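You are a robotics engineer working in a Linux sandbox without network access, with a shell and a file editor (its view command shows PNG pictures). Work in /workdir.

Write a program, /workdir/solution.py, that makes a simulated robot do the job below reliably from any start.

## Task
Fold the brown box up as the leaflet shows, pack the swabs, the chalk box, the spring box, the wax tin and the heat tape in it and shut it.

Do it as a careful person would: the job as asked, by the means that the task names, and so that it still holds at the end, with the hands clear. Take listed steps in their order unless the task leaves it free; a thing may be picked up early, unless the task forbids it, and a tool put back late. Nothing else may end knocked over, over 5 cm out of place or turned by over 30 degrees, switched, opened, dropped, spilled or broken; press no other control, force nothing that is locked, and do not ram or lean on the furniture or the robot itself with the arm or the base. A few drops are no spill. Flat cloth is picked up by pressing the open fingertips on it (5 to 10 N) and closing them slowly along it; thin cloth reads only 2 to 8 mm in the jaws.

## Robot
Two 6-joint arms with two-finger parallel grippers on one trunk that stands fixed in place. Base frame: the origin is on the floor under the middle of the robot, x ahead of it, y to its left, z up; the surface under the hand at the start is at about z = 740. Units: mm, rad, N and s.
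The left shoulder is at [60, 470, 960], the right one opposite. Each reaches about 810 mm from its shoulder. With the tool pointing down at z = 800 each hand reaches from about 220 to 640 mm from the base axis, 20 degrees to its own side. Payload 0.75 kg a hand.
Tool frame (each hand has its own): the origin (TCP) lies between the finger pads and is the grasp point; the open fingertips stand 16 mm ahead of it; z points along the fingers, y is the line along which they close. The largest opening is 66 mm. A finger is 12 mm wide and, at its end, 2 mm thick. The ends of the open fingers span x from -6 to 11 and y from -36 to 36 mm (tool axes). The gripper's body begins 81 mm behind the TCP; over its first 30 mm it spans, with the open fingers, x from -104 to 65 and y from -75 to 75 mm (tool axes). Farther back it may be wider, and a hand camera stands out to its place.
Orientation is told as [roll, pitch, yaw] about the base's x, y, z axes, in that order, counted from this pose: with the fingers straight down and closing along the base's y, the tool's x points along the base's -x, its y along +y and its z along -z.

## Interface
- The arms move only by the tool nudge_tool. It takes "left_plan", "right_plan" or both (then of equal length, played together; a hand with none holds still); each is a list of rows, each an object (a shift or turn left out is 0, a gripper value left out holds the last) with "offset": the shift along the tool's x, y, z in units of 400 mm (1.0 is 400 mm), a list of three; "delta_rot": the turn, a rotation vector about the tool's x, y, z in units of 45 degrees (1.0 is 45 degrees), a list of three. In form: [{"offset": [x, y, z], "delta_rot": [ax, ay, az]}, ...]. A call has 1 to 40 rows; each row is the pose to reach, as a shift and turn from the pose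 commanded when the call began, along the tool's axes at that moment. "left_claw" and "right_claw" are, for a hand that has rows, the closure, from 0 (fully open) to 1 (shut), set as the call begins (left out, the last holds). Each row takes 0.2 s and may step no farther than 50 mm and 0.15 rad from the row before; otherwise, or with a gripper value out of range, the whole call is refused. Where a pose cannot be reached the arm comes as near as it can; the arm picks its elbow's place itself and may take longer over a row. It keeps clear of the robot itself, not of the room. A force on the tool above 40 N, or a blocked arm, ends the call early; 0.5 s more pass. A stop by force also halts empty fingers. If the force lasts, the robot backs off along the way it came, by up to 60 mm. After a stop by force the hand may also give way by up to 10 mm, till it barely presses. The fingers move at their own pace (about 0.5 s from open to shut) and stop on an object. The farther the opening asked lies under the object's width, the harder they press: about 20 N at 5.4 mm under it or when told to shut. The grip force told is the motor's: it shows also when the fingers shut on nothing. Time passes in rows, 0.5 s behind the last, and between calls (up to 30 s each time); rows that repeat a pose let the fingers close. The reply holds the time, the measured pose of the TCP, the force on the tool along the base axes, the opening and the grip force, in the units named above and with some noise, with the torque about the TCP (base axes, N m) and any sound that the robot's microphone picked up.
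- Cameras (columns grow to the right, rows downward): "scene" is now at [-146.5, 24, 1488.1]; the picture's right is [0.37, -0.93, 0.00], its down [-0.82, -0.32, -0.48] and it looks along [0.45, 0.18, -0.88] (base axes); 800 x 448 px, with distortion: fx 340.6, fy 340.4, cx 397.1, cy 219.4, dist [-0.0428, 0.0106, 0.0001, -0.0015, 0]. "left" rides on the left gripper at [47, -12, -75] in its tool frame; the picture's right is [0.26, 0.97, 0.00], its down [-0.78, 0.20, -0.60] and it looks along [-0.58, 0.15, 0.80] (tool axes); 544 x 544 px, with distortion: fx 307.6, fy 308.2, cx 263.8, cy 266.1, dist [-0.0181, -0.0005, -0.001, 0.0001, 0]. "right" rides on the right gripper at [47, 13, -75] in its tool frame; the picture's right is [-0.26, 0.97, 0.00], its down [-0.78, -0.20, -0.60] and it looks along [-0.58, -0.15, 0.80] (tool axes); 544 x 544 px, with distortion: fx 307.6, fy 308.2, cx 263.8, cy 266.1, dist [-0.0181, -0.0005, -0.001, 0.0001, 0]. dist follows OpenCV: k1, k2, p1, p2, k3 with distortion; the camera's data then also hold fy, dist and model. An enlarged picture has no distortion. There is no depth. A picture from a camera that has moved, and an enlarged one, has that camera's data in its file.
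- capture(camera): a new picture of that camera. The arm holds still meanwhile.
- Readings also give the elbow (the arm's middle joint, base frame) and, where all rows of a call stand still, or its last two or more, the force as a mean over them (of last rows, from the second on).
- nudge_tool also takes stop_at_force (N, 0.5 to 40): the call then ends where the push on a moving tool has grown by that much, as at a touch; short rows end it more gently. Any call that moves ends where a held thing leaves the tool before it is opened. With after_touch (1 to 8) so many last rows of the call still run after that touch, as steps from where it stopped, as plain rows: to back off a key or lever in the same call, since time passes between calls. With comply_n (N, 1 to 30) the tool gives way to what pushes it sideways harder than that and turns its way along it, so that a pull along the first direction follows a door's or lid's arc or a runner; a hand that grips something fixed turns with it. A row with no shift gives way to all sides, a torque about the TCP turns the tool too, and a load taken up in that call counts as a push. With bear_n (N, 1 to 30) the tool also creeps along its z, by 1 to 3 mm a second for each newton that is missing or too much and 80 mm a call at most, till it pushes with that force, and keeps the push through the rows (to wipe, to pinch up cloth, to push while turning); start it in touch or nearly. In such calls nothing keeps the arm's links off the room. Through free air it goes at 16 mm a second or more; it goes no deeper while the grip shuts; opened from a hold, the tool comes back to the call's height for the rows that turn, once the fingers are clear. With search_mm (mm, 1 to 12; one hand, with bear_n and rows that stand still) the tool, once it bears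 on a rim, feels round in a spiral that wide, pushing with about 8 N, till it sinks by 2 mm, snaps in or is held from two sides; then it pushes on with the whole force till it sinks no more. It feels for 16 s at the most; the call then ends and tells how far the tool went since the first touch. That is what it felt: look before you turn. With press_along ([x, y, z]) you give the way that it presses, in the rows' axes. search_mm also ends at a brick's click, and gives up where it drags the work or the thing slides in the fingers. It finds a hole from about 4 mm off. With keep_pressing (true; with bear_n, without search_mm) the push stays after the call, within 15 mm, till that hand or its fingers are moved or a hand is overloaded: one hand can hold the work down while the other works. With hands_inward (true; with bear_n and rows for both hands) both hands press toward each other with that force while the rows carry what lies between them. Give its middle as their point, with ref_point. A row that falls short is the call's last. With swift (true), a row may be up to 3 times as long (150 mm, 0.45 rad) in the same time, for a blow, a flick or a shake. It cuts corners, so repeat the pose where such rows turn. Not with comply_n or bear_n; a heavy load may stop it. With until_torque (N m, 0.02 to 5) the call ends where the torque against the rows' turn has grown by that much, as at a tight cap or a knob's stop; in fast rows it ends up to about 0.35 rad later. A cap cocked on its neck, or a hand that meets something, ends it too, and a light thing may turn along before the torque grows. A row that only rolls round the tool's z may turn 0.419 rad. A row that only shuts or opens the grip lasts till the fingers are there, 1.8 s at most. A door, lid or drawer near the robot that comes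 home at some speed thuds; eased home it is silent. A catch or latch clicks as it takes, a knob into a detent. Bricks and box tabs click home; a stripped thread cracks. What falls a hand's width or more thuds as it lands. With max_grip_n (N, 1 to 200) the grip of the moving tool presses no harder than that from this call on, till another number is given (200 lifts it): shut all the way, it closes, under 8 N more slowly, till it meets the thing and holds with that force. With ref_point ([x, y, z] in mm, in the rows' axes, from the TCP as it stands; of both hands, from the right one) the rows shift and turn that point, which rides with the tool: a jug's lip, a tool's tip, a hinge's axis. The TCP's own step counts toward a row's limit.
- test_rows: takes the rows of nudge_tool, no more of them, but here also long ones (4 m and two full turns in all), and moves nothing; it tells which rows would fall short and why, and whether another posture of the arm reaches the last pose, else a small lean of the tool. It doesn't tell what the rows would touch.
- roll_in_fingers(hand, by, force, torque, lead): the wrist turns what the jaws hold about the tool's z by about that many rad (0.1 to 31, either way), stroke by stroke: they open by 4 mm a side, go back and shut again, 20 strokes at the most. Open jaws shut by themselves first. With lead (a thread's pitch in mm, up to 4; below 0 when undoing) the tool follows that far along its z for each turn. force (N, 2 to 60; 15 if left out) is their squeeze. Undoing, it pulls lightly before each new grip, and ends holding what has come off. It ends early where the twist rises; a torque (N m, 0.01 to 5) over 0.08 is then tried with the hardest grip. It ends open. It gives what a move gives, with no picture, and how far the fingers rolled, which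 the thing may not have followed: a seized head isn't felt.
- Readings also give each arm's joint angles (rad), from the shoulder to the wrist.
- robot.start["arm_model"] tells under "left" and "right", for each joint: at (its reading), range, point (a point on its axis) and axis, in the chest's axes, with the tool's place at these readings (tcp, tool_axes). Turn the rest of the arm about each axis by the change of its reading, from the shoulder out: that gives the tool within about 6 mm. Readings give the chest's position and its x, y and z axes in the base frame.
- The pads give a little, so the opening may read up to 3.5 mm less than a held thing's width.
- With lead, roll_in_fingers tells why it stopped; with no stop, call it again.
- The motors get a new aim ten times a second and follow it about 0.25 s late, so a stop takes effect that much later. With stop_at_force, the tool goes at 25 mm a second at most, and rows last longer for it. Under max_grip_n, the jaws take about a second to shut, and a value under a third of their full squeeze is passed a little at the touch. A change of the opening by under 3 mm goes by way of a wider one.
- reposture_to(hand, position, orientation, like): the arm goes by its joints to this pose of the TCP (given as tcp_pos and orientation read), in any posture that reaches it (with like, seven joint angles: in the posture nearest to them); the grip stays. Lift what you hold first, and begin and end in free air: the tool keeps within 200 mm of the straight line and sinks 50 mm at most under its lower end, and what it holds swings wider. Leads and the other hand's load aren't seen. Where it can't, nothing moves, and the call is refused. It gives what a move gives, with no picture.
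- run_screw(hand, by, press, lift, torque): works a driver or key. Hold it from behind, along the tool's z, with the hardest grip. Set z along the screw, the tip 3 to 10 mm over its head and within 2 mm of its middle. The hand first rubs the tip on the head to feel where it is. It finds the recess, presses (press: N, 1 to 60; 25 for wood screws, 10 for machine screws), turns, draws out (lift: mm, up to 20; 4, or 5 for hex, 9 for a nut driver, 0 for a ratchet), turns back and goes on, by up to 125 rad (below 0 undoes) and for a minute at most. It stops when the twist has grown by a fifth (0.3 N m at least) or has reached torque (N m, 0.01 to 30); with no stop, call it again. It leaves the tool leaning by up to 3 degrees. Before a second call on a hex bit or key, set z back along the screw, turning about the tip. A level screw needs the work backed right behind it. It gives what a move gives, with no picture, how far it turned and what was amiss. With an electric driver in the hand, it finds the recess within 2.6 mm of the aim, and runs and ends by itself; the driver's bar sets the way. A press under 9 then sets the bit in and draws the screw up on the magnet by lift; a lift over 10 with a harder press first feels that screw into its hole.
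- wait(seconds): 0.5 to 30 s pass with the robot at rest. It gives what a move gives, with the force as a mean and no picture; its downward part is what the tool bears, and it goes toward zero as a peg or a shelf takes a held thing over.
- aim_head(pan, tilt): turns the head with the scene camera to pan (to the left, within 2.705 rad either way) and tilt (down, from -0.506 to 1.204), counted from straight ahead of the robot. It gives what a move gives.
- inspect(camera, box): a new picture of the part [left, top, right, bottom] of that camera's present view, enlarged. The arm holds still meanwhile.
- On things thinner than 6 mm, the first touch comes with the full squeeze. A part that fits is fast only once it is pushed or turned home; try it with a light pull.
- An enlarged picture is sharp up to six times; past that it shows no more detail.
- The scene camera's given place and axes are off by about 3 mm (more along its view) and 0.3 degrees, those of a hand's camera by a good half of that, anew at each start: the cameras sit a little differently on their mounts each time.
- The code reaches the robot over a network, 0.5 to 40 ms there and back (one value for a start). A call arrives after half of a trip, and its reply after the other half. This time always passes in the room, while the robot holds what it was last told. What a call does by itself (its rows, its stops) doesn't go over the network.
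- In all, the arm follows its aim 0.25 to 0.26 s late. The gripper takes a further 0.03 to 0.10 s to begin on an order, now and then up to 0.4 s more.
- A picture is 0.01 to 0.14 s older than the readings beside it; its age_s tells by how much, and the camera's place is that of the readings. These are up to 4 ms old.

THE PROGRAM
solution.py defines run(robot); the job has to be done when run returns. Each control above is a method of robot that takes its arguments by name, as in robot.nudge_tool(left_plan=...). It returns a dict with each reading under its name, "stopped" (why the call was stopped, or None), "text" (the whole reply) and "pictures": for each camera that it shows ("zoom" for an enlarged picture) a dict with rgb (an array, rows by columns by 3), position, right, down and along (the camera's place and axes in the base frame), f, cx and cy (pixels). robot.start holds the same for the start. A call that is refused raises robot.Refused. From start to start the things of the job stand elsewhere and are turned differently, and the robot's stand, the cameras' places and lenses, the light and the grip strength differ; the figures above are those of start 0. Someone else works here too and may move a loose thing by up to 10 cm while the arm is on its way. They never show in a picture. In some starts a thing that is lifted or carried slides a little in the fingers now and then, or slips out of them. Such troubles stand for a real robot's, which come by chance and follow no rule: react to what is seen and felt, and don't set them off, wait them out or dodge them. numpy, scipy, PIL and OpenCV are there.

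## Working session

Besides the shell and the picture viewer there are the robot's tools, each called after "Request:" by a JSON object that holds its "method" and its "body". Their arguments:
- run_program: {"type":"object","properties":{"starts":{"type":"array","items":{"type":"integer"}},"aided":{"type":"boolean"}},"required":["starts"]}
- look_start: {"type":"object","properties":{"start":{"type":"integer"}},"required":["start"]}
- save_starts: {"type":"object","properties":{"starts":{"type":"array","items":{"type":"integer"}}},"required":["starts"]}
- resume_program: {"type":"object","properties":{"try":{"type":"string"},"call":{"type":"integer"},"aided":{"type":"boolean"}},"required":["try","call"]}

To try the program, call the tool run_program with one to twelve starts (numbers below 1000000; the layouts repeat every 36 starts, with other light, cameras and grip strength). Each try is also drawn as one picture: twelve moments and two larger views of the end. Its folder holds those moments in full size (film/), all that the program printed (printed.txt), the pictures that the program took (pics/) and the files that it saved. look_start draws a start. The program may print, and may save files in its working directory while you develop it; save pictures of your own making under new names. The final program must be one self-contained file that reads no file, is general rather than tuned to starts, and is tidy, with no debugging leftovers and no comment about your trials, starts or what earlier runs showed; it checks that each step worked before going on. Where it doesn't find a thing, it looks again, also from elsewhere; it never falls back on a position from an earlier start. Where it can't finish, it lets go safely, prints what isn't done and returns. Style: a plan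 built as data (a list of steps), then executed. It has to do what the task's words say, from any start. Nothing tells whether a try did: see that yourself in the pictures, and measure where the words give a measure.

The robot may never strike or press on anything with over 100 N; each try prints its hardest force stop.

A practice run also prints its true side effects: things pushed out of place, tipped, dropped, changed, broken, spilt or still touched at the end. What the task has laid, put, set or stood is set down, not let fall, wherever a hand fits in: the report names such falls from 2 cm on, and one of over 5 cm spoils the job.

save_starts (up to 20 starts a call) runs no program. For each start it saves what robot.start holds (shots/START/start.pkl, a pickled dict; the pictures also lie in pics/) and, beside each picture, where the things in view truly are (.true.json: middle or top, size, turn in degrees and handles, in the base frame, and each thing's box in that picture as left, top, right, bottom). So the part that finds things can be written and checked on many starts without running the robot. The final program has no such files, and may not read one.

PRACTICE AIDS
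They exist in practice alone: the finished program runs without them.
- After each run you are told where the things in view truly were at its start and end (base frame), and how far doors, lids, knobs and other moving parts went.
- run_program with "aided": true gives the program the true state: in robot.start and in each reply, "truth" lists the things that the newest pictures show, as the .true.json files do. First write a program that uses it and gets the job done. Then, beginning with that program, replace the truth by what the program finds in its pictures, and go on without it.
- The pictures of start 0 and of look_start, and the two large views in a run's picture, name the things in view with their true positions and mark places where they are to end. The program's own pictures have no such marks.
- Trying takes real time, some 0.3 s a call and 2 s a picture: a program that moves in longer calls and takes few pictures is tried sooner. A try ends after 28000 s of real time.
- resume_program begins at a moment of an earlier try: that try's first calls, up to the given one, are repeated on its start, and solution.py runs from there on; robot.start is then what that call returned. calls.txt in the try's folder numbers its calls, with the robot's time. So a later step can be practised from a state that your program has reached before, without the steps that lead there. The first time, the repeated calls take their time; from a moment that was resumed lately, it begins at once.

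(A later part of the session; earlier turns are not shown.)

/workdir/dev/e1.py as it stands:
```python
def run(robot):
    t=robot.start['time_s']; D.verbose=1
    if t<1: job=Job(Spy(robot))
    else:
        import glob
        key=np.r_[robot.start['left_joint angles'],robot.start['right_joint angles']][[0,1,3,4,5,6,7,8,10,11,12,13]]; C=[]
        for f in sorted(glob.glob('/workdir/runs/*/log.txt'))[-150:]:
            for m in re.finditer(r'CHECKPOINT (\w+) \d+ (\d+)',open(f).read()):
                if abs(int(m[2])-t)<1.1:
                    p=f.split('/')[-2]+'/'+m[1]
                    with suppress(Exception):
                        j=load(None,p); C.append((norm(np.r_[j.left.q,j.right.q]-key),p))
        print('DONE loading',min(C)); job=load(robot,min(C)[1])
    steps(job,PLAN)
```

```bash
cd /workdir && ls && wc -l src/*.py && grep -n "score" src/*.py && cat mk.sh
```

```text
dev
log.txt
mk.sh
pics
runs
shots
solution.py
src
start0
  130 src/s1_kin.py
  327 src/s2_arm.py
  277 src/s3_vision.py
  187 src/s4_job.py
  374 src/s5_fold.py
  212 src/s6_lid.py
  321 src/s7_things.py
   76 src/s8_plan.py
 1904 total
src/s3_vision.py:272:        _, score, _, where = cv2.minMaxLoc(cv2.matchTemplate(evidence, shape, cv2.TM_CCORR))
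src/s3_vision.py:273:        found.append((score / shape.sum(), *(corner + np.add(where, half) * cell), yaw))
src/s3_vision.py:274:    score, *pose = max(found)
src/s3_vision.py:275:    return score, np.array(pose)
src/s4_job.py:147:    score, pose = search_box(job.overview, Box((420, -200, 0)), range(-180, 180, 4))
src/s4_job.py:148:    if score < 0.45:
src/s7_things.py:54:        self.score = min(found)[0] if found else -1
src/s7_things.py:69:        score = step[1:10].mean(0) * allowed
src/s7_things.py:70:        self.score = score.max()
src/s7_things.py:71:        return np.r_[cells[score > 0.9 * score.max()].mean(0), 0] if score.max() > 0.11 else None
cd /workdir; cat src/s*.py dev/hooks.py dev/e1.py > solution.py
```

```bash
cd /workdir && cat src/s1_kin.py src/s2_arm.py
```

```text
"""Folds the mailer box, packs the five things into it and shuts it (units: mm, degrees, N, s)."""
import re
from collections import namedtuple
from contextlib import suppress
from itertools import product

import cv2
import numpy as np
from scipy.ndimage import map_coordinates
from scipy.optimize import least_squares
from scipy.spatial import cKDTree
from scipy.spatial.transform import Rotation

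TABLE = 740.0
X, Y, Z = np.eye(3)


class Failed(Exception):
    """A step did not have the effect that it should have."""


class Unreachable(Failed):
    """No posture of the arm gives the pose."""


def check(holds, complaint):
    if not holds:
        raise Failed(complaint)


# ---------------------------------------------------------------- geometry

def sind(a):
    return np.sin(np.radians(a))


def cosd(a):
    return np.cos(np.radians(a))


def norm(v):
    return float(np.linalg.norm(v))


def unit(v):
    return np.asarray(v, float) / norm(v)


def wrap(angle, period=360):
    return (angle + period / 2) % period - period / 2


def exp_rot(vector):
    return cv2.Rodrigues(np.asarray(vector, float))[0]


def log_rot(matrix):
    return Rotation.from_matrix(matrix).as_rotvec()


def turn(axis, degrees):
    return exp_rot(np.radians(degrees) * np.asarray(axis, float))


def frame(z, y):
    """Tool axes with the fingers along z that close along (about) y."""
    z = unit(z)
    x = unit(np.cross(y, z))
    return np.array([x, np.cross(z, x), z]).T


# ---------------------------------------------------------------- kinematics (joints in rad)

SIDE = {'left': -1, 'right': 1}
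SHOULDER = {'left': np.array([60., 470, 960]), 'right': np.array([60., -470, 960])}
UPPER_ARM, FOREARM, HAND = np.array([60., 0, 300]), 300.0, 199.7
JOINT_LOW = np.array([-0.9, -1.815, 0.3, -3.054, -1.8326, -3.054])
JOINT_HIGH = np.array([1.6, 1.2217, 3.0, 3.054, 2.199, 3.054])
LINK_MASSES = [(1, (20.7, 0, 226.5), 0.79), (2, (0, 0, 105.7), 0.32), (3, (0, 0, -48.7), 0.41),
               (4, (0, 0, 46.7), 0.115), (5, (-20, 0, 110), 0.6)]
FINGERS_DOWN = np.diag([-1., 1, -1])


def links(hand, q):
    """For each joint a point on its axis, the axis, and the axes of the link behind it."""
    point, rot, out = SHOULDER[hand], np.eye(3), []
    roll = SIDE[hand] * Z
    for angle, axis, link in zip(q, (roll, Y, Y, roll, Y, roll), (0 * Z, 0 * Z, UPPER_ARM, FOREARM * Z, 0 * Z, 0 * Z)):
        point = point + rot @ link
        rot = rot @ exp_rot(axis * angle)
        out.append((point, rot @ axis, rot))
    return [np.array(part) for part in zip(*out)]


def forward(hand, q):
    points, _, rots = links(hand, q)
    return points[5] + rots[5][:, 2] * HAND, rots[5]


def jacobian(hand, q, lever=0 * Z):
    """Jacobian of the point that lies at `lever` (tool axes) from the TCP."""
    points, axes, rots = links(hand, q)
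    return np.vstack([np.cross(axes, points[5] + rots[5] @ (HAND * Z + lever) - points).T, axes.T])


def inverse(hand, tcp, rot):
    """The elbow-up posture with little forearm roll that reaches the pose, or None."""
    wrist = tcp - rot[:, 2] * HAND - SHOULDER[hand]
    far, upper, side = norm(wrist), norm(UPPER_ARM), SIDE[hand]
    if not 50 < far < upper + FOREARM - 0.5:
        return None
    waist, kink = np.arctan2(wrist[1], wrist[0]), np.arctan2(UPPER_ARM[0], UPPER_ARM[2])
    lean = np.arctan2(norm(wrist[:2]), wrist[2]) - np.arccos((upper**2 + far**2 - FOREARM**2) / (2 * upper * far))
    bend = np.pi - np.arccos((upper**2 + FOREARM**2 - far**2) / (2 * upper * FOREARM))
    m = (exp_rot(Z * waist) @ exp_rot(Y * (lean + bend))).T @ rot
    flip = 1 if m[0, 2] > -0.3 * abs(m[1, 2]) else -1
    q = np.array([side * waist, lean - kink, bend + kink, side * np.arctan2(flip * m[1, 2], flip * m[0, 2]),
                  flip * np.arccos(np.clip(m[2, 2], -1, 1)), side * np.arctan2(flip * m[2, 1], -flip * m[2, 0])])
    return q if np.all(q >= JOINT_LOW) and np.all(q <= JOINT_HIGH) else None


def gravity_torque(hand, q):
    points, axes, rots = links(hand, q)
    torque = np.zeros(6)
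    for k, centre, mass in LINK_MASSES:
        arm = points[k] + rots[k] @ centre - points[:k + 1]
        torque[:k + 1] += (np.cross(arm, -9.81e-3 * mass * Z) * axes[:k + 1]).sum(1)
    return torque


# ---------------------------------------------------------------- moving

FINGERTIPS = np.array([3.8, 0, 15.3])                    # middle of the fingers' ends, tool axes
OPEN = 66.0
GIVE = np.radians([0.9, 0.22, 0.25, 0.5, 0.6, 1.1])      # how far a joint yields to 1 N m from outside
SAG = np.radians([0, 0.175, 0.14, 0.6, 0.7, 0.5])        # ... and to 1 N m of the arm's weight
LAG = np.radians([0.1, 0.25, 0.22, 0.2, 0.26, 0.25])     # how far friction leaves it behind
LAG_BY_LOAD = np.radians([0, 0.09, 0.1, 0, 0, 0])
ROW_TIME = 0.2


def block(*spans):
    """Points that fill a block."""
    return np.stack(np.meshgrid(*[np.linspace(a, b, 2 + int((b - a) / 22)) for a, b in spans]), -1).reshape(-1, 3)


HULL = np.vstack([block((-1, 9), (-35, 35), (-5, 15)), block((-20, 20), (-52, 52), (-60, -25)),
                  block((-33, 22), (-75, 75), (-108, -80)), block((-110, -35), (-25, 25), (-135, -92)),
                  block((40, 65), (-25, 25), (-92, -70)), block((-35, 35), (-35, 35), (-230, -120))])
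BODY = np.flatnonzero(HULL[:, 2] < -65)                   # the hull without the fingers


def room_around(points):
    """The least distance of the points from the robot's base plate and from the leaflet."""
    x, y, z = points.T
    return min(np.maximum(x - 192, z - 845).min(), np.maximum(615 + 0.3 * (z - TABLE) - x, y - 110).min())


def eased(postures, times):
    """Resamples a joint path to rows that speed up and slow down gently."""
    count = int(np.ceil(times[-1] / ROW_TIME + 2.6))
    k = np.arange(count)
    speed = np.minimum(1, np.minimum((k + 1) / 2, ((count - k) / 4.2) ** 1.5))
    when = np.cumsum(speed) / speed.sum() * times[-1]
    return list(np.array([np.interp(when, times, joint) for joint in np.transpose(postures)]).T)


class Arm:
    """One soft arm.  Poses are those of the working point, which lies at `point` from the fingertips."""

    def __init__(self, rig, name, reply):
        self.rig, self.name = rig, name
        self.offsets, self.tips = np.zeros(6), FINGERTIPS
        self.camera = CAMERA_PLACE[name], CAMERA_AXES[name]
        self.point, self.push, self.load = np.zeros(3), np.zeros(3), None
        self.heading, self.run, self.bias, self.trim = np.zeros(6), np.zeros(6), np.zeros((2, 6)), np.zeros(6)
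        self.read(reply)
        self.lose_aim()
        self.give_up_aim()

    def read(self, reply):
        q = np.array(reply[self.name + '_joint angles'])[[0, 1, 3, 4, 5, 6]]
        told = Rotation.from_euler('xyz', reply[self.name + '_orientation']).as_matrix() @ FINGERS_DOWN
        # The angles are rounded more coarsely than the pose, so the pose refines them.
        tcp, rot = forward(self.name, q)
        weights = np.r_[8, 8, 8, 1500, 1500, 1500]
        gap = np.r_[reply[self.name + '_tcp_pos'] - tcp, log_rot(told @ rot.T)] * weights
        slope = jacobian(self.name, q) * weights[:, None]
        self.q = q + np.linalg.solve(slope.T @ slope + 1500**2 * np.eye(6), slope.T @ gap)
        self.force, self.width = np.array(reply[self.name + '_force']), reply[self.name + '_width']
        load = jacobian(self.name, q).T @ np.r_[self.force / 1000, reply[self.name + '_torque']]
        self.strain = -GIVE * load - SAG * gravity_torque(self.name, q)

    def lose_aim(self):
        """After a stop the robot aims at the pose of that moment; the motors' strain tells about where that was."""
        self.sent, self.lost = forward(self.name, self.q + self.strain), True

    def give_up_aim(self):
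        self.goal, self.order = self.q, self.q + self.strain
        self.heading, self.push, self.trim = np.zeros(6), np.zeros(3), np.zeros(6)

    def regain_aim(self):
        """Makes the robot's aim known again; only in free air."""
        tcp, rot = self.sent = forward(self.name, self.order)
        angles = Rotation.from_matrix(rot @ FINGERS_DOWN).as_euler('xyz')
        self.rig.call('reposture_to', hand=self.name, position=tcp.tolist(), orientation=angles.tolist(),
                      like=np.insert(self.order, 2, 0).tolist())
        self.lost = False

    def work_with(self, y=0.0, z=0.0):
        self.point = np.array([0, y, z], float)

    def pose_at(self, q):
        tcp, rot = forward(self.name, q + self.offsets)
        return tcp + rot @ (self.tips + self.point), rot

    @property
    def pose(self):
        return self.pose_at(self.q)

    @property
    def aim(self):
        return self.pose_at(self.goal)

    def hull_at(self, q):
        tcp, rot = forward(self.name, q + self.offsets)
        return tcp + (np.vstack([HULL, self.load.outline]) if self.load else HULL) @ rot.T

    def camera_at(self, q):
        tcp, rot = forward(self.name, q + self.offsets)
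        return tcp + rot @ self.camera[0], rot @ self.camera[1]

    def posture(self, place, rot):
        q = inverse(self.name, place - rot @ (self.tips + self.point), rot)
        if q is None or np.any(q - self.offsets < JOINT_LOW) or np.any(q - self.offsets > JOINT_HIGH):
            return None
        return q - self.offsets

    def _posture_near(self, place, rot, last):
        """The next posture along a path; damped, so that the forearm does not spin at a straight wrist."""
        weights, q = np.r_[1, 1, 1, 60, 60, 60], last
        damping = np.diag([0.3, 0.3, 0.3, 0.1 + 150 * np.exp(-(last[4] / 0.3) ** 2), 0.1, 0.1])
        for _ in range(3):
            now, axes = self.pose_at(q)
            slope = jacobian(self.name, q + self.offsets, self.tips + self.point) * weights[:, None]
            gap = np.r_[place - now, log_rot(rot @ axes.T)] * weights
            q = q + np.linalg.solve(slope.T @ slope + damping, slope.T @ gap - damping @ (q - last))
        if norm(self.pose_at(q)[0] - place) > 3 or np.any(q < JOINT_LOW) or np.any(q > JOINT_HIGH):
            raise Unreachable(f'the {self.name} hand cannot reach {np.round(place)}')
        return q

    def _order_for(self, q, push):
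        """The angles to ask for, so that the arm comes to rest at q and pushes with `push`."""
        step, self.goal = q - self.goal, q
        self.run = np.where(step * self.run < 0, step, self.run + step)
        self.heading = np.clip(self.heading + step / np.radians(0.06), -1, 1)
        if max(norm(push), norm(self.push)) > 14:
            self.heading = np.zeros(6)
        weight, share = gravity_torque(self.name, q), (1 + self.heading) / 2
        load = jacobian(self.name, q, self.tips + self.point)[:3].T @ push / 1000
        return (q - SAG * weight + self.heading * (LAG + LAG_BY_LOAD * np.abs(weight)) + GIVE * load
                + share * self.bias[1] + (1 - share) * self.bias[0] + self.trim)

    def _play(self, path, width=None, push=None, grip=None):
        push, poses = self.push if push is None else np.asarray(push, float), []
        self.rig.busy = self
        for row, q in enumerate(path, 1):
            before = self.order
            self.order = self._order_for(q, self.push + (push - self.push) * min(1, row / min(3, len(path))))
            (a, rot_a), (b, rot_b) = forward(self.name, before), forward(self.name, self.order)
            parts = int(1 + max(norm(b - a) / 47, norm(log_rot(rot_a.T @ rot_b)) / 0.143))
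            for posture in np.linspace(before, self.order, parts + 1)[1:]:
                posture[4] = np.copysign(max(abs(posture[4]), 0.012), posture[4])      # a dead straight wrist locks
                poses.append(forward(self.name, posture))
        options = {} if grip is None else {'max_grip_n': grip}
        if width is not None:
            options[self.name + '_claw'] = float(np.clip(1 - width / OPEN, 0, 1))
        self._send(poses, **options)
        self.push = push

    def _send(self, poses, **options):
        """Plays poses of the TCP as rows.  Goes on where the jaws lose a thing: the caller checks their width."""
        while poses:
            (start, axes), rows = self.sent, []
            for tcp, rot in poses[:40]:
                if norm(log_rot(axes.T @ rot)) > 2.9:
                    break
                self.sent = tcp, rot
                rows.append({'offset': (axes.T @ (tcp - start) / 400).tolist(),
                             'delta_rot': (log_rot(axes.T @ rot) / (np.pi / 4)).tolist()})
            stop = self.rig.call('nudge_tool', **{self.name + '_plan': rows}, **options)['stopped']
            poses, options = poses[len(rows) if not stop else self._restore(stop, len(poses)):], {}

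    def _restore(self, stop, count):
        """Gives the other arm back the aim that a stop took from it; returns how many rows are done."""
        other = self.rig.other(self)
        other._send([forward(other.name, other.order)] * 2)
        row = re.search(r'row (\d+)', stop)
        return max(0, min(int(row[1]) if row else count, count) - 2)

    def _learn(self):
        """Learns from a move through free air how far each joint lags in each direction."""
        error = self.goal - self.q + self.trim
        for joint in np.flatnonzero((np.abs(self.run) > 0.03) & (np.abs(error) < 0.015) & (not self.lost)):
            self.bias[int(self.run[joint] > 0), joint] += 0.3 * error[joint]

    def move(self, *poses, speed=60, spin=30, **options):
        """Goes straight through the poses.  Options: width of the jaws, their grip, and the push to keep."""
        postures, times = [self.goal], [0]
        start, axes = self.aim
        for place, rot in poses:
            shift, twist = place - start, log_rot(axes.T @ rot)
            parts = int(1 + max(norm(shift) / 8, np.degrees(norm(twist)) / 2.5))
            for k in range(1, parts + 1):
                postures.append(self._posture_near(start + shift * k / parts, axes @ exp_rot(twist * k / parts),
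                                                   postures[-1]))
                times.append(times[-1] + max(norm(shift) / parts / speed, np.degrees(norm(twist)) / parts / spin,
                                             np.abs(postures[-1] - postures[-2]).max() / 0.8, 1e-4))
            start, axes = place, rot
        self._play(eased(postures, times), **options)

    def stay(self, **options):
        """Changes the jaws or the push without moving."""
        self._play([self.goal] * 2, **options)

    def _way_to(self, q):
        """Postures that lead to q, with the arm raised at the shoulder as far as it takes to keep clear."""
        obstacles, ways = cKDTree(self.rig.obstacles(self)), []

        def room(posture):
            hull = self.hull_at(posture)
            return min(obstacles.query(hull, distance_upper_bound=30)[0].min(), hull[:, 2].min() - TABLE,
                       room_around(hull) + 15, 30)

        shares = np.linspace(0, 1, 17)
        for rise in np.arange(0, 0.5, 0.08):
            way = self.goal + np.outer(0.5 - cosd(180 * shares) / 2, q - self.goal)
            way[:, 1] -= rise * np.minimum(1, 1.5 * sind(180 * shares))
            rooms = [room(posture) for posture in way]
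            if min(rooms) > min(rooms[0], rooms[-1]) - 4:
                return way
            ways.append((min(rooms), way))
        return max(ways, key=lambda option: option[0])[1]

    def swing(self, q, **options):
        """Goes to a posture by the joints, through free air."""
        if self.lost:
            self.regain_aim()
        way = self._way_to(q)
        poses = [forward(self.name, posture) for posture in way]
        times = [max(norm(b[0] - a[0]) / 220, norm(log_rot(a[1].T @ b[1])) / 0.68, np.abs(step).max() / 0.8, 1e-4)
                 for a, b, step in zip(poses, poses[1:], np.diff(way, axis=0))]
        self.trim = np.zeros(6)
        self._play(eased(way, np.cumsum([0] + times)), push=0 * Z, **options)
        self._learn()

    def travel(self, place, rot, **options):
        q = self.posture(place, rot)
        if q is None:
            raise Unreachable(f'the {self.name} hand cannot reach {np.round(place)}')
        self.swing(q, **options)

    def approach(self, *poses, **options):
        """Like move, but through free air and to the millimetre."""
        self.move(*poses, **options)
        self._learn()
        self.settle()

    def settle(self):
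        """Makes up for what the arm has stayed short or gone too far."""
        for _ in range(2):
            if norm(self.pose[0] - self.aim[0]) < 1.5 or norm(self.force) > 25:
                break
            error = np.clip(self.goal - self.q, -0.015, 0.015)
            back = (error * self.heading <= 0) & (np.abs(error) > 0.002)
            self.heading = np.where(back, np.sign(error), self.heading)
            self.trim = np.where(back, -0.6 * error, self.trim + 0.7 * error)
            self.stay()

    def press(self, place, rot, force):
        """Sets the working point down at the place and pushes down on it."""
        self.approach((place + 4 * Z, rot), speed=45)
        self.move((place - Z, rot), speed=15, push=-force * Z)
        self.accept_place()
        if not force - 3 < self.force[2] < force + 6:
            self.stay(push=self.push - Z * np.clip(force - self.force[2], 0, 8))

    def accept_place(self):
        """Takes the place where the working point has been stopped as its aim."""
        self.goal = self._posture_near(self.pose[0], self.aim[1], self.goal)

    def shift(self, by, **options):
        place, rot = self.aim
        self.move((place + by, rot), **options)

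    def draw_back(self):
        """Stops pushing, lets go of card and draws the hand back along its fingers."""
        self.work_with()
        self.goal = self.q
        with suppress(Unreachable):
            self.shift(3 * Z, push=0 * Z)
            if 1 < self.width < 26 and not self.load:
                self.stay(width=40, grip=200)
            self.shift(10 * Z - 60 * self.aim[1][:, 2], grip=200)


class Rig:
    """The robot: two arms and the cameras."""

    def __init__(self, robot):
        self.robot, self.sounds = robot, ''
        self.left, self.right = self.arms = [Arm(self, name, robot.start) for name in ('left', 'right')]
        self.head_error, self.busy = np.zeros(6), self.right

    def other(self, arm):
        return self.left if arm is self.right else self.right

    def call(self, control, **arguments):
        try:
            reply = getattr(self.robot, control)(**arguments)
        except self.robot.Refused as refusal:
            raise Failed(f'{control} was refused: {refusal}') from None
        if 'left_tcp_pos' in reply:
            self.sounds += ' '.join(re.findall('heard:(.*)', reply['text']))
            for arm in self.arms:
                arm.read(reply)
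            stop = reply['stopped'] or ('out of reach' if 'out of reach' in reply['text'] else None)
            for arm in self.arms if stop else ():
                arm.lose_aim()
            if stop and 'left the tool' not in stop:
                for arm in self.arms:
                    arm.give_up_aim()
                raise Failed(f'a move ended early: {stop}')
        return reply

    def wait(self, seconds):
        self.call('wait', seconds=seconds)

    def look(self, arm=None, part=None):
        """A View from the arm's camera or else the head's; `part` of the picture is enlarged."""
        camera = arm.name if arm else 'scene'
        if part is None:
            picture = self.call('capture', camera=camera)['pictures'][camera]
        else:
            picture = self.call('inspect', camera=camera, box=[int(v) for v in part])['pictures']['zoom']
        view = View(picture, camera, arm.q if arm else None)
        self.place_camera(view)
        return view

    def place_camera(self, view):
        if view.camera == 'scene':
            view.place = view.given[0] + self.head_error[:3]
            view.axes = exp_rot(np.radians(self.head_error[3:])) @ view.given[1]
        else:
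            view.place, view.axes = getattr(self, view.camera).camera_at(view.joints)
```

```bash
cd /workdir && cat src/s3_vision.py src/s4_job.py
```

```text
# ---------------------------------------------------------------- the box

CARD = 3.0


def _panels():
    """Name -> (parent, point on the crease, direction away from it, outline) on the flat blank.

    The origin is the middle of the floor, y points to the front wall and x to the far side.
    """
    def mirrored(*half):
        return list(half) + [(-x, y) for x, y in half[::-1]]

    panels = {
        'floor': (None, (0, 98), (0, -1), mirrored((106.5, -96.6), (106.5, 96.6))),
        'front wall': ('floor', (0, 96.6), (0, 1), mirrored((108, 96.6), (108, 144.6))),
        'wall top': ('front wall', (0, 144.6), (0, 1), mirrored((104, 144.6), (103.6, 151.4))),
        'inner wall': ('wall top', (0, 151.4), (0, 1), mirrored((103.6, 151.4), (101, 196.7))),
        'back wall': ('floor', (0, -96.6), (0, -1), mirrored((106.5, -96.6), (106.5, -144.8))),
        'lid': ('back wall', (0, -144.8), (0, -1), mirrored((103, -144.8), (103, -327.5))),
        'flap': ('lid', (0, -327.5), (0, -1), mirrored((97.5, -327.5), (86, -367)))}
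    for side, s in (('near', -1), ('far', 1)):
        for name, parent, point, away, outline in (
                ('side', 'floor', (106.5, 0), (1, 0), [(106.5, -93.7), (154.7, -93.7), (154.7, 93.7), (106.5, 93.7)]),
                ('front ear', side + ' side', (131, 93.2), (0, 1),
                 [(110, 93.2), (153, 93.2), (153, 133), (143, 152.5), (110, 152.5)]),
                ('back ear', side + ' side', (131, -93.2), (0, -1),
                 [(110, -93.2), (153, -93.2), (153, -129), (143, -149), (110, -149)]),
                ('tab', 'inner wall', (59, 196.7), (0, 1), [(41, 196), (77, 196), (75, 199.7), (43, 199.7)]),
                ('wing', 'lid', (103, -250), (1, 0), [(103, -151), (110, -153), (120, -160), (130, -171.5),
                                                      (136, -181.5), (142, -195), (142, -305.5), (103, -321)])):
            flip = np.array([s, 1])
            panels[f'{side} {name}'] = (parent, point * flip, away * flip, outline * flip)
    return {name: (parent, np.r_[point, CARD / 2], np.r_[away, 0.], np.array(outline, float))
            for name, (parent, point, away, outline) in panels.items()}


def _rims():
    """Points along the rims of both faces of all panels: panel number, place and tangent."""
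    rows = []
    for number, (_, _, _, outline) in enumerate(PANELS.values()):
        for a, b in zip(outline, np.roll(outline, -1, 0)):
            for t in np.linspace(0.002, 0.998, 2 + int(norm(b - a) / 4)):
                rows += [(number, np.r_[a + (b - a) * t, z], np.r_[unit(b - a), 0]) for z in (0, CARD)]
    return [np.array(part) for part in zip(*rows)]


PANELS = _panels()
RIM_PANEL, RIM_POINT, RIM_TANGENT = _rims()


class Box:
    """The place of the box (x, y, yaw) and the angles of its creases."""

    def __init__(self, pose, angles=None):
        self.pose = np.array(pose, float)
        self.angles = dict(angles or dict.fromkeys(PANELS, 0.0))

    @property
    def rot(self):
        return turn(Z, self.pose[2])

    def at(self, x, y, z=0.0):
        return np.r_[self.pose[:2], TABLE] + self.rot @ np.array([x, y, z], float)

    def bent(self, name, angle):
        return Box(self.pose, {**self.angles, name: angle})

    def frames(self):
        """For each panel the rotation and shift that take the flat blank to the base frame."""
        out = {None: (self.rot, self.at(0, 0))}
        for name, (parent, point, away, _) in PANELS.items():
            rot, shift = out[parent]
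            bent = rot @ turn((away[1], -away[0], 0), self.angles[name])
            out[name] = bent, shift + (rot - bent) @ point
        del out[None]
        return out

    def rims(self, pick=slice(None), step=0.0):
        rots, shifts = (np.array(part)[RIM_PANEL[pick]] for part in zip(*self.frames().values()))
        return np.einsum('nij,nj->ni', rots, RIM_POINT[pick] + step * RIM_TANGENT[pick]) + shifts

    def surface(self):
        """Points all over the panels."""
        rims = self.rims()
        middles = np.array([rims[RIM_PANEL == panel].mean(0) for panel in range(len(PANELS))])[RIM_PANEL]
        return np.vstack([rims[1::2]] + [(rims + share * (middles - rims))[1::6] for share in (0.3, 0.6, 0.9)])


# ---------------------------------------------------------------- seeing

CAMERA_PLACE = {'left': np.array([47.2, -12.4, -75.2]), 'right': np.array([47.2, 12.4, -76.0])}
CAMERA_AXES = {'left': exp_rot(np.radians([-31.16, -23.97, 72.43])),
               'right': exp_rot(np.radians([-25.69, -33.36, 100.79]))}


class View:
    """A picture without lens distortion, with its camera's place and the card and table in it."""

    def __init__(self, picture, camera, joints=None):
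        self.camera, self.joints = camera, joints
        self.given = np.array(picture['position']), np.array([picture[k] for k in ('right', 'down', 'along')]).T
        self.place, self.axes = self.given
        self.f, self.centre = picture['f'], np.array([picture['cx'], picture['cy']])
        rgb = np.asarray(picture['rgb'], np.float32)
        if picture.get('dist') is not None:
            lens, ideal = (np.array([[self.f, 0, self.centre[0]], [0, fy, self.centre[1]], [0, 0, 1]])
                           for fy in (picture.get('fy', self.f), self.f))
            rgb = cv2.undistort(rgb, lens, np.array(picture['dist'], float), None, ideal)
        self.rgb = cv2.GaussianBlur(rgb, (0, 0), max(0.8, self.f / 900))
        self._sort_colours()
        self.edges, self.normals = self._card_edges()
        self.cuts = self._cut_edges()

    def _sort_colours(self):
        """Gives colours as they differ from the table's, and tells card from table by their warmth."""
        logs = np.log(self.rgb + 8)
        colours = np.dstack([logs @ (1, 0, -1), logs @ (-0.5, 1, -0.5), self.rgb.mean(-1)]).astype(np.float32)
        pixels = np.argwhere(colours[::3, ::3, 2] > 75) * 3
        x, y, _ = self.on_plane(pixels[:, ::-1], TABLE).T
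        samples = colours[tuple(pixels[(x > 260) & (x < 640) & (y > -600) & (y < 260)].T)]
        samples = samples[np.abs(samples[:, 1] - 0.1 * samples[:, 0]) < 0.1]
        table, contrast = np.array([0, 0, 160]), 0.42
        for _ in range(4):
            warmer = samples[:, 0] > table[0] + contrast / 2
            if np.sum(~warmer) > 60:
                table = np.median(samples[~warmer], axis=0)
            if np.sum(warmer) > 60:
                contrast = np.clip(np.median(samples[warmer, 0]) - table[0], 0.28, 0.56)
        self.warm, self.green = colours[..., 0] - table[0], colours[..., 1] - table[1]
        self.light, self.level = colours[..., 2] / table[2], contrast / 2
        self.card = ((self.warm * np.clip(self.light / 0.8, 0.67, 1) > self.level) & (self.warm < 0.9)
                     & (self.light > 0.22) & (np.abs(self.green - 0.13 * self.warm) < 0.09))
        self.table = (np.abs(self.warm) < self.level) & (np.abs(self.green) < 0.09) & (self.light > 0.5)

    def _card_edges(self):
        """Points where card borders on the table, and the directions there that lead off the card."""
        over, points = self.warm - self.level, []
        for a, b, step in ((over[:-1], over[1:], (0, 1)), (over[:, :-1], over[:, 1:], (1, 0))):
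            crossing = a * b < 0
            points.append(np.argwhere(crossing)[:, ::-1] + np.outer(a[crossing] / (a - b)[crossing], step))
        points = np.vstack(points)
        slope = np.gradient(cv2.GaussianBlur(over, (0, 0), 1.5))
        normals = -np.array([map_coordinates(s, points.T[::-1], order=1) for s in slope[::-1]]).T
        normals /= np.linalg.norm(normals, axis=1, keepdims=True) + 1e-9
        keep, reach = np.ones(len(points), bool), max(1, self.f / 700)
        for mask, offset in ((self.card, -2.5), (self.card, -4), (self.table, 3.5), (self.table, 6)):
            keep &= map_coordinates(mask, (points + offset * reach * normals).T[::-1], order=0)
        keep = np.flatnonzero(keep)
        keep = keep[::1 + len(keep) // 1200]
        return points[keep], normals[keep]

    def _cut_edges(self):
        """How much each pixel looks like a cut edge of the card, which shows as a thin dark line."""
        size = (2 * int(max(self.f, 1000) / 230) + 1,) * 2
        dark = 1 - self.light / (cv2.morphologyEx(self.light, cv2.MORPH_CLOSE, np.ones(size)) + 1e-3)
        brown = cv2.erode(self.warm, np.ones((5, 5))) > 1.3 * self.level
        return cv2.GaussianBlur(np.clip(dark, 0, 0.25) * brown, (0, 0), size[0] / 6)

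    def project(self, points):
        local = (np.asarray(points, float) - self.place) @ self.axes
        return self.centre + self.f * local[..., :2] / np.maximum(local[..., 2:], 1e-3)

    def on_plane(self, pixels, z):
        """Where the rays through the pixels meet the level z."""
        pixels = np.atleast_2d(pixels)
        rays = np.c_[(pixels - self.centre) / self.f, np.ones(len(pixels))] @ self.axes.T
        return self.place + rays * ((z - self.place[2]) / np.minimum(rays[:, 2:], -1e-3))

    def from_above(self, layers, cells, z):
        """Layers of the picture at the places `cells` (rows by columns by x, y) on the level z."""
        pixels = self.project(np.dstack([cells, np.full(cells.shape[:2], z)]))
        return cv2.remap(layers.astype(np.float32), np.clip(pixels, -9, 9999).astype(np.float32), None, cv2.INTER_LINEAR)

    def silhouette(self, box):
        """The rim points on the outline of the box: their numbers, pixels and outward normals."""
        points = box.rims()
        ahead = (points - self.place) @ self.axes[:, 2] > 20
        pixels = self.project(points)
        normals = (self.project(box.rims(step=0.1)) - pixels)[:, ::-1] * (1, -1)
        normals /= np.linalg.norm(normals, axis=1, keepdims=True) + 1e-12
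        near = np.flatnonzero(ahead & np.all((pixels > -60) & (pixels < np.add(self.card.shape[::-1], 60)), 1))
        numbers, normals = np.r_[near, near], np.vstack([normals[near], -normals[near]])
        for panel in range(len(PANELS)):
            own = pixels[ahead & (RIM_PANEL == panel)].astype(np.float32)
            if len(own) > 2:
                hull = cv2.approxPolyDP(cv2.convexHull(own), 0.05, True)[:, 0].astype(float)
                sides = (np.roll(hull, -1, 0) - hull)[:, ::-1] * (1, -1)
                free = ((pixels[numbers] + 0.25 * normals) @ sides.T > (hull * sides).sum(1)).any(1)
                numbers, normals = numbers[free], normals[free]
        return numbers, pixels[numbers], normals

    def matches(self, box, reach):
        """Pairs the seen edges with the outline: rim numbers, seen pixels and normals."""
        numbers, pixels, normals = self.silhouette(box)
        if not len(numbers) or not len(self.edges):
            return numbers[:0], pixels[:0], normals[:0]
        gap = 2 * self.f / norm(box.at(0, 0)[2] - self.place[2])
        weight = 2 * (reach + gap)
        distance, nearest = cKDTree(np.c_[pixels, weight * normals]).query(np.c_[self.edges, weight * self.normals])
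        good = distance < 2.5 * reach + gap
        return numbers[nearest[good]], self.edges[good], normals[nearest[good]]

    def votes(self, box, panels=tuple(PANELS)):
        """How many points on the outline of these panels the picture bears out, and how many it belies."""
        numbers, pixels, normals = self.silhouette(box)
        own = np.isin(RIM_PANEL[numbers], [list(PANELS).index(name) for name in panels])
        reach = 4 * max(1, self.f / 600) * normals[own]
        inside, outside = (pixels[own] - reach).T[::-1], (pixels[own] + reach).T[::-1]
        card_in, table_in, card_out, table_out = (map_coordinates(mask, where, order=0)
                                                  for where in (inside, outside) for mask in (self.card, self.table))
        covered = map_coordinates(cv2.dilate(self.mask(box), np.ones((3, 3))), outside, order=0) > 0
        return np.array([np.sum(card_in & table_out), np.sum(table_in | card_out & ~covered)])

    def likeness(self, box):
        """How much more card than table the box covers, and how well its rims lie on cut edges (about in mm2)."""
        mask, scale = self.mask(box) > 0, (self.place[2] - TABLE) / self.f
        cuts = map_coordinates(self.cuts, self.project(box.rims()).T[::-1], order=1)
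        return (int(self.card[mask].sum()) - int(self.table[mask].sum())) * scale**2 + 60 * cuts.sum()

    def mask(self, box):
        mask, points = np.zeros(self.card.shape, np.uint8), box.rims()
        ahead = (points - self.place) @ self.axes[:, 2] > 20
        pixels = np.round(self.project(points[ahead])).astype(np.int32)
        for panel in np.unique(RIM_PANEL[ahead]):
            cv2.fillConvexPoly(mask, cv2.convexHull(pixels[RIM_PANEL[ahead] == panel]), 1)
        return mask


def fit_outline(views, model, spread, reaches):
    """Fits changes of parameters, each within about its `spread`, to the card's edges in the views.

    model(change) places the views' cameras and returns the Box.  `reaches` are the distances (in
    pixels of an unenlarged picture) over which edges are paired, round by round.
    """
    spread = np.asarray(spread, float)
    x = np.zeros(len(spread))
    zooms = [max(1, view.f / 600) for view in views]
    for reach in reaches:
        box = model(x * spread)
        pairs = [view.matches(box, reach * zoom) for view, zoom in zip(views, zooms)]

        def errors(values):
            rims = model(values * spread).rims()
            return [((view.project(rims[numbers]) - seen) * normals).sum(1) / zoom
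                    for view, zoom, (numbers, seen, normals) in zip(views, zooms, pairs)]

        error = np.concatenate(errors(x))
        slope = np.array([(np.concatenate(errors(x + 1e-3 * e)) - error) / 1e-3 for e in np.eye(len(x))]).T
        step = np.zeros(len(x))
        for _ in range(4):
            weights = 1 / (1 + (2 * (error + slope @ step) / reach) ** 2) / (4 * reach**2)
            stiffness = (slope.T * weights) @ slope + np.eye(len(x))
            step = -np.linalg.solve(stiffness, (slope.T * weights) @ error + x)
        x = x + step
    return x * spread


def search_box(view, box, yaws):
    """The pose on the whole table at which the box's shadow-picture best covers the card in the view."""
    cell, corner, half = 4.0, np.array([-300., -1100]), 110
    grid = np.stack(np.meshgrid(np.arange(370), np.arange(450)), -1) * cell + corner
    evidence = view.from_above(1.0 * view.card - view.table, grid, TABLE + CARD)
    evidence[grid[..., 0] < 235] = 0
    found = []
    for yaw in yaws:
        flat = view.on_plane(view.project(Box([*box.pose[:2], yaw], box.angles).rims()), TABLE + CARD)
        cells = np.round(((flat[:, :2] - box.pose[:2]) / cell + half) * 16).astype(np.int32)
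        shape = np.zeros((2 * half + 1,) * 2, np.float32)
        for panel in range(len(PANELS)):
            cv2.fillConvexPoly(shape, cv2.convexHull(cells[RIM_PANEL == panel]), 1, shift=4)
        _, score, _, where = cv2.minMaxLoc(cv2.matchTemplate(evidence, shape, cv2.TM_CCORR))
        found.append((score / shape.sum(), *(corner + np.add(where, half) * cell), yaw))
    score, *pose = max(found)
    return score, np.array(pose)


# ---------------------------------------------------------------- finding the box

PARKED = np.array([0.0, -0.15, 1.75, 0, 1.5, 0])
HEAD = {'pan': -0.15, 'tilt': 0.92}
FRONT, BACK = ('front wall', 'wall top', 'inner wall'), ('back wall', 'lid', 'flap')
CHAINS = [{'back wall': range(0, 91, 6), 'lid': range(0, 91, 6)},      # creases that are searched together
          {'front wall': (0, 25, 46, 52, 58, 90), 'wall top': range(0, 66, 13), 'inner wall': range(0, 66, 13)}]


def downward(yaw, lean=0.0, toward=0.0):
    """Tool axes with the fingers down, closing across `yaw`, and pointing `lean` degrees to the bearing `toward`."""
    return turn((sind(toward), -cosd(toward), 0), lean) @ turn(Z, yaw) @ FINGERS_DOWN


def bearing(arm, place):
    way = place - SHOULDER[arm.name]
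    return np.degrees(np.arctan2(way[1], way[0]))


def fingertip_error(arm, views):
    """How far (tool y and z) the open fingers' ends lie from where the arm's camera should see them."""
    light = np.percentile([view.rgb.mean(-1) for view in views], 70, axis=0)
    place, axes = arm.camera
    ends, steps = [], np.linspace(-5, 5, 101)
    for side in (-1, 1):
        ys = side * (OPEN / 2 - steps)
        local = (np.array([[FINGERTIPS + (x, y, 0) for x in (-1.5, 0, 1.5)] for y in ys]) - place) @ axes
        pixels = views[0].centre + views[0].f * local[..., :2] / local[..., 2:]
        profile = map_coordinates(light, pixels.T[::-1], order=1).mean(0)
        ends.append(ys[np.argmax(profile > (profile[:10].mean() + profile[-10:].mean()) / 2)])
    middle = FINGERTIPS + Y * np.mean(ends)
    return np.clip(place + (middle - place) * OPEN / (ends[1] - ends[0]) - FINGERTIPS, -5, 5) * (0, 1, 1)


class Job(Rig):
    """The robot and what it knows of the box."""

    def __init__(self, robot):
        super().__init__(robot)
        self.box = self.overview = self.table = None
        self.things = things_to_pack()

    @property
    def rolling_pose(self):
        """Where both hands reach the front wall, and the table is under the place that they press."""
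        return np.array([max(381, self.table[:, 0].min() + 93), -36, 0], float)

    @property
    def packing_pose(self):
        """Where the left hand reaches all over the box and the right hand all over its lid."""
        return np.array([max(381, self.table[:, 0].min() + 76), -38, 0], float)

    def obstacles(self, arm):
        """Points on all that the arm must keep clear of."""
        other = self.other(arm)
        return np.vstack([other.hull_at(other.q)] + ([self.box.surface()] if self.box else [])
                         + [thing.outline(z=thing.height) for thing in self.things.values() if thing.pose is not None])

    def park(self, arm):
        arm.work_with()
        if arm.pose[0][2] < TABLE + 110:
            arm.shift(Z * (TABLE + 130 - arm.pose[0][2]), speed=150, push=0 * Z)
        if np.abs(arm.goal - PARKED).max() > 0.05:
            arm.swing(PARKED)

    def park_both(self):
        for arm in self.arms:
            self.park(arm)

    def close_up(self, points):
        """An enlarged picture of the points from the head."""
        pixels = self.overview.project(points)
        size = np.array(self.overview.card.shape[::-1])
        return self.look(part=np.r_[np.clip(pixels.min(0) - 14, 0, size - 40), np.clip(pixels.max(0) + 14, 40, size)])

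    def track(self, arm=None, unsure=(), unknown=()):
        """Measures the box anew from the head and the arm's hand, and returns how far it has moved.

        The angles of the panels in `unsure` are refined, those of the panels in `unknown` are searched for.
        """
        before = self.box
        options = [before] + [before.bent(name, angle) for name in unknown for angle in (0, 45)]
        views = [self.close_up(np.vstack([option.rims() for option in options]))] + ([self.look(arm)] if arm else [])
        box = self._fitted(before, views, unsure, unknown)
        good, bad = sum(view.votes(box) for view in views)
        if good < 60 + 2.5 * bad:
            moved = Box(search_box(self.look(), before, before.pose[2] + np.arange(-45, 46, 3))[1], before.angles)
            views[0] = self.close_up(np.vstack([before.rims(), moved.rims()]))
            box = max(before, box, self._fitted(moved, views, unsure, unknown),
                      key=lambda option: sum(view.votes(option) for view in views) @ (1, -1))
            good, bad = sum(view.votes(box) for view in views)
            check(good > 40 + 1.3 * bad, 'the box does not look as it should')
        self.box = box
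        return float(np.linalg.norm(box.rims() - Box(before.pose, box.angles).rims(), axis=1).mean())

    def _fitted(self, box, views, unsure, unknown):
        searches = ([chain for chain in CHAINS if set(chain) <= set(unknown)]
                    + [{name: range(-78 if 'ear' in name else 0, 118, 3)} for name in unknown if name not in FRONT[1:]])
        for search in searches:
            options = [Box(box.pose, {**box.angles, **dict(zip(search, angles))}) for angles in product(*search.values())]
            box = max(options, key=lambda bent: sum(view.likeness(bent) for view in views)
                      - sum(abs(bent.angles[name] - box.angles[name]) for name in search))
        unsure = (*unknown, *unsure)
        names = [name for name, angle in box.angles.items() if name in unsure or abs(angle) > 5]

        def model(change):
            self.place_camera(views[0])
            views[0].place = views[0].place + np.r_[change[3:5], 0]
            return Box(box.pose + change[:3], {**box.angles, **{n: box.angles[n] + c for n, c in zip(names, change[5:])}})

        spread = [15, 15, 5, 1.5, 1.5] + [25 if name in unsure else 2 for name in names]
        fitted = model(fit_outline(views, model, spread, (14, 10, 7, 5, 3, 2, 1.5, 1)))
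        return Box(fitted.pose, {**box.angles, **{name: fitted.angles[name] for name in unsure}})

    def vantage(self, arm, height, yaw, lean, toward):
        """The posture with this height and attitude (counted from the arm's own bearing) that shows the blank best."""
        arm.work_with()
        outline = self.box.rims(self.overview.silhouette(self.box)[0])
        options = []
        for waist in SIDE[arm.name] * np.arange(-15, 66, 5):
            rot = downward(waist + yaw, lean, waist + toward)
            for radius in range(300, 700, 25):
                place = SHOULDER[arm.name] * (1, 1, 0) + (radius * cosd(waist), radius * sind(waist), TABLE + height)
                body, q = place - 110 * rot[:, 2], arm.posture(place, rot)
                if q is not None and max(place[0], body[0]) < 510 and body[0] > (220 if body[2] > 950 else 300):
                    eye, axes = arm.camera_at(q)
                    x, y, z = ((outline - eye) @ axes).T
                    seen = (np.abs(x) < 0.8 * z) & (y > -0.8 * z) & (y < 0.2 * z - np.abs(x))
                    options.append((np.sum(z[seen] ** -0.7), tuple(q)))
        return np.array(max(options)[1])


def table_outline(view):
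    """The outline of the part of the table top that the arms can reach."""
    cells = np.stack(np.meshgrid(np.arange(200, 760, 4), np.arange(-600, 500, 4)), -1)
    bare = view.from_above(view.table & (view.light > 0.62) | view.card, cells, TABLE) > 0.5
    _, blobs = cv2.connectedComponents(cv2.morphologyEx(bare.astype(np.uint8), cv2.MORPH_OPEN, np.ones((9, 9))))
    largest = 1 + np.argmax(np.bincount(blobs.ravel())[1:])
    return cv2.convexHull(cells[blobs == largest].astype(np.float32))[:, 0]


def find_blank(job):
    """Looks over the table with both arms out of the way and finds the flat box."""
    job.park_both()
    job.call('aim_head', **HEAD)
    job.overview = job.look()
    score, pose = search_box(job.overview, Box((420, -200, 0)), range(-180, 180, 4))
    if score < 0.45:
        raise Failed('the flat box is not in view')
    job.box = Box(pose)
    view = job.close_up(job.box.rims())
    job.box = Box(pose + fit_outline([view], lambda change: Box(pose + change), (10, 10, 3), (8, 5, 3, 2, 1)))
    job.table = table_outline(job.overview)


def calibrate(job):
    """Measures the errors of the joint readings and cameras, with the flat box as the pattern."""
    find_blank(job)
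    box, views = job.box, [job.close_up(job.box.rims())]
    for arm in job.arms:
        side = SIDE[arm.name]
        for height, yaw, lean, toward in ((150, 0, 50, 0), (110, 0, 10, 0), (120, 50, 25, 70), (130, 130, 25, 0),
                                          (240, 60, 5, 180), (130, -50, 20, -60)):
            arm.swing(job.vantage(arm, height, side * yaw, lean, side * toward), width=OPEN)
            arm.stay()
            views.append(job.look(arm))
        job.park(arm)

    def model(change):
        job.head_error = change[3:9]
        for hand, own in zip(job.arms, change[9:].reshape(2, 4, 3)):
            hand.offsets = np.radians(own[:2].ravel())
            hand.camera = CAMERA_PLACE[hand.name] + own[2], exp_rot(np.radians(own[3])) @ CAMERA_AXES[hand.name]
        for each in views:
            job.place_camera(each)
        return Box(box.pose + change[:3])

    spread = [10, 10, 2] + [3] * 3 + [0.3] * 3 + ([2, 1, 1, 4, 3, 3] + [1.5, 1.5, 2] + [0.15] * 3) * 2
    job.box = model(fit_outline(views, model, spread, (20, 20, 14, 10, 7, 5, 3, 2, 1.5, 1, 1)))
    for arm in job.arms:
        own = [view for view in views if view.camera == arm.name]
        if sum(view.votes(job.box) @ (1, -6) < 0 for view in own) > 2:
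            job.box = model(np.zeros(len(spread)))
            raise Failed(f'the pictures from the {arm.name} hand do not fit the flat box')
        arm.tips = FINGERTIPS + fingertip_error(arm, own)
```

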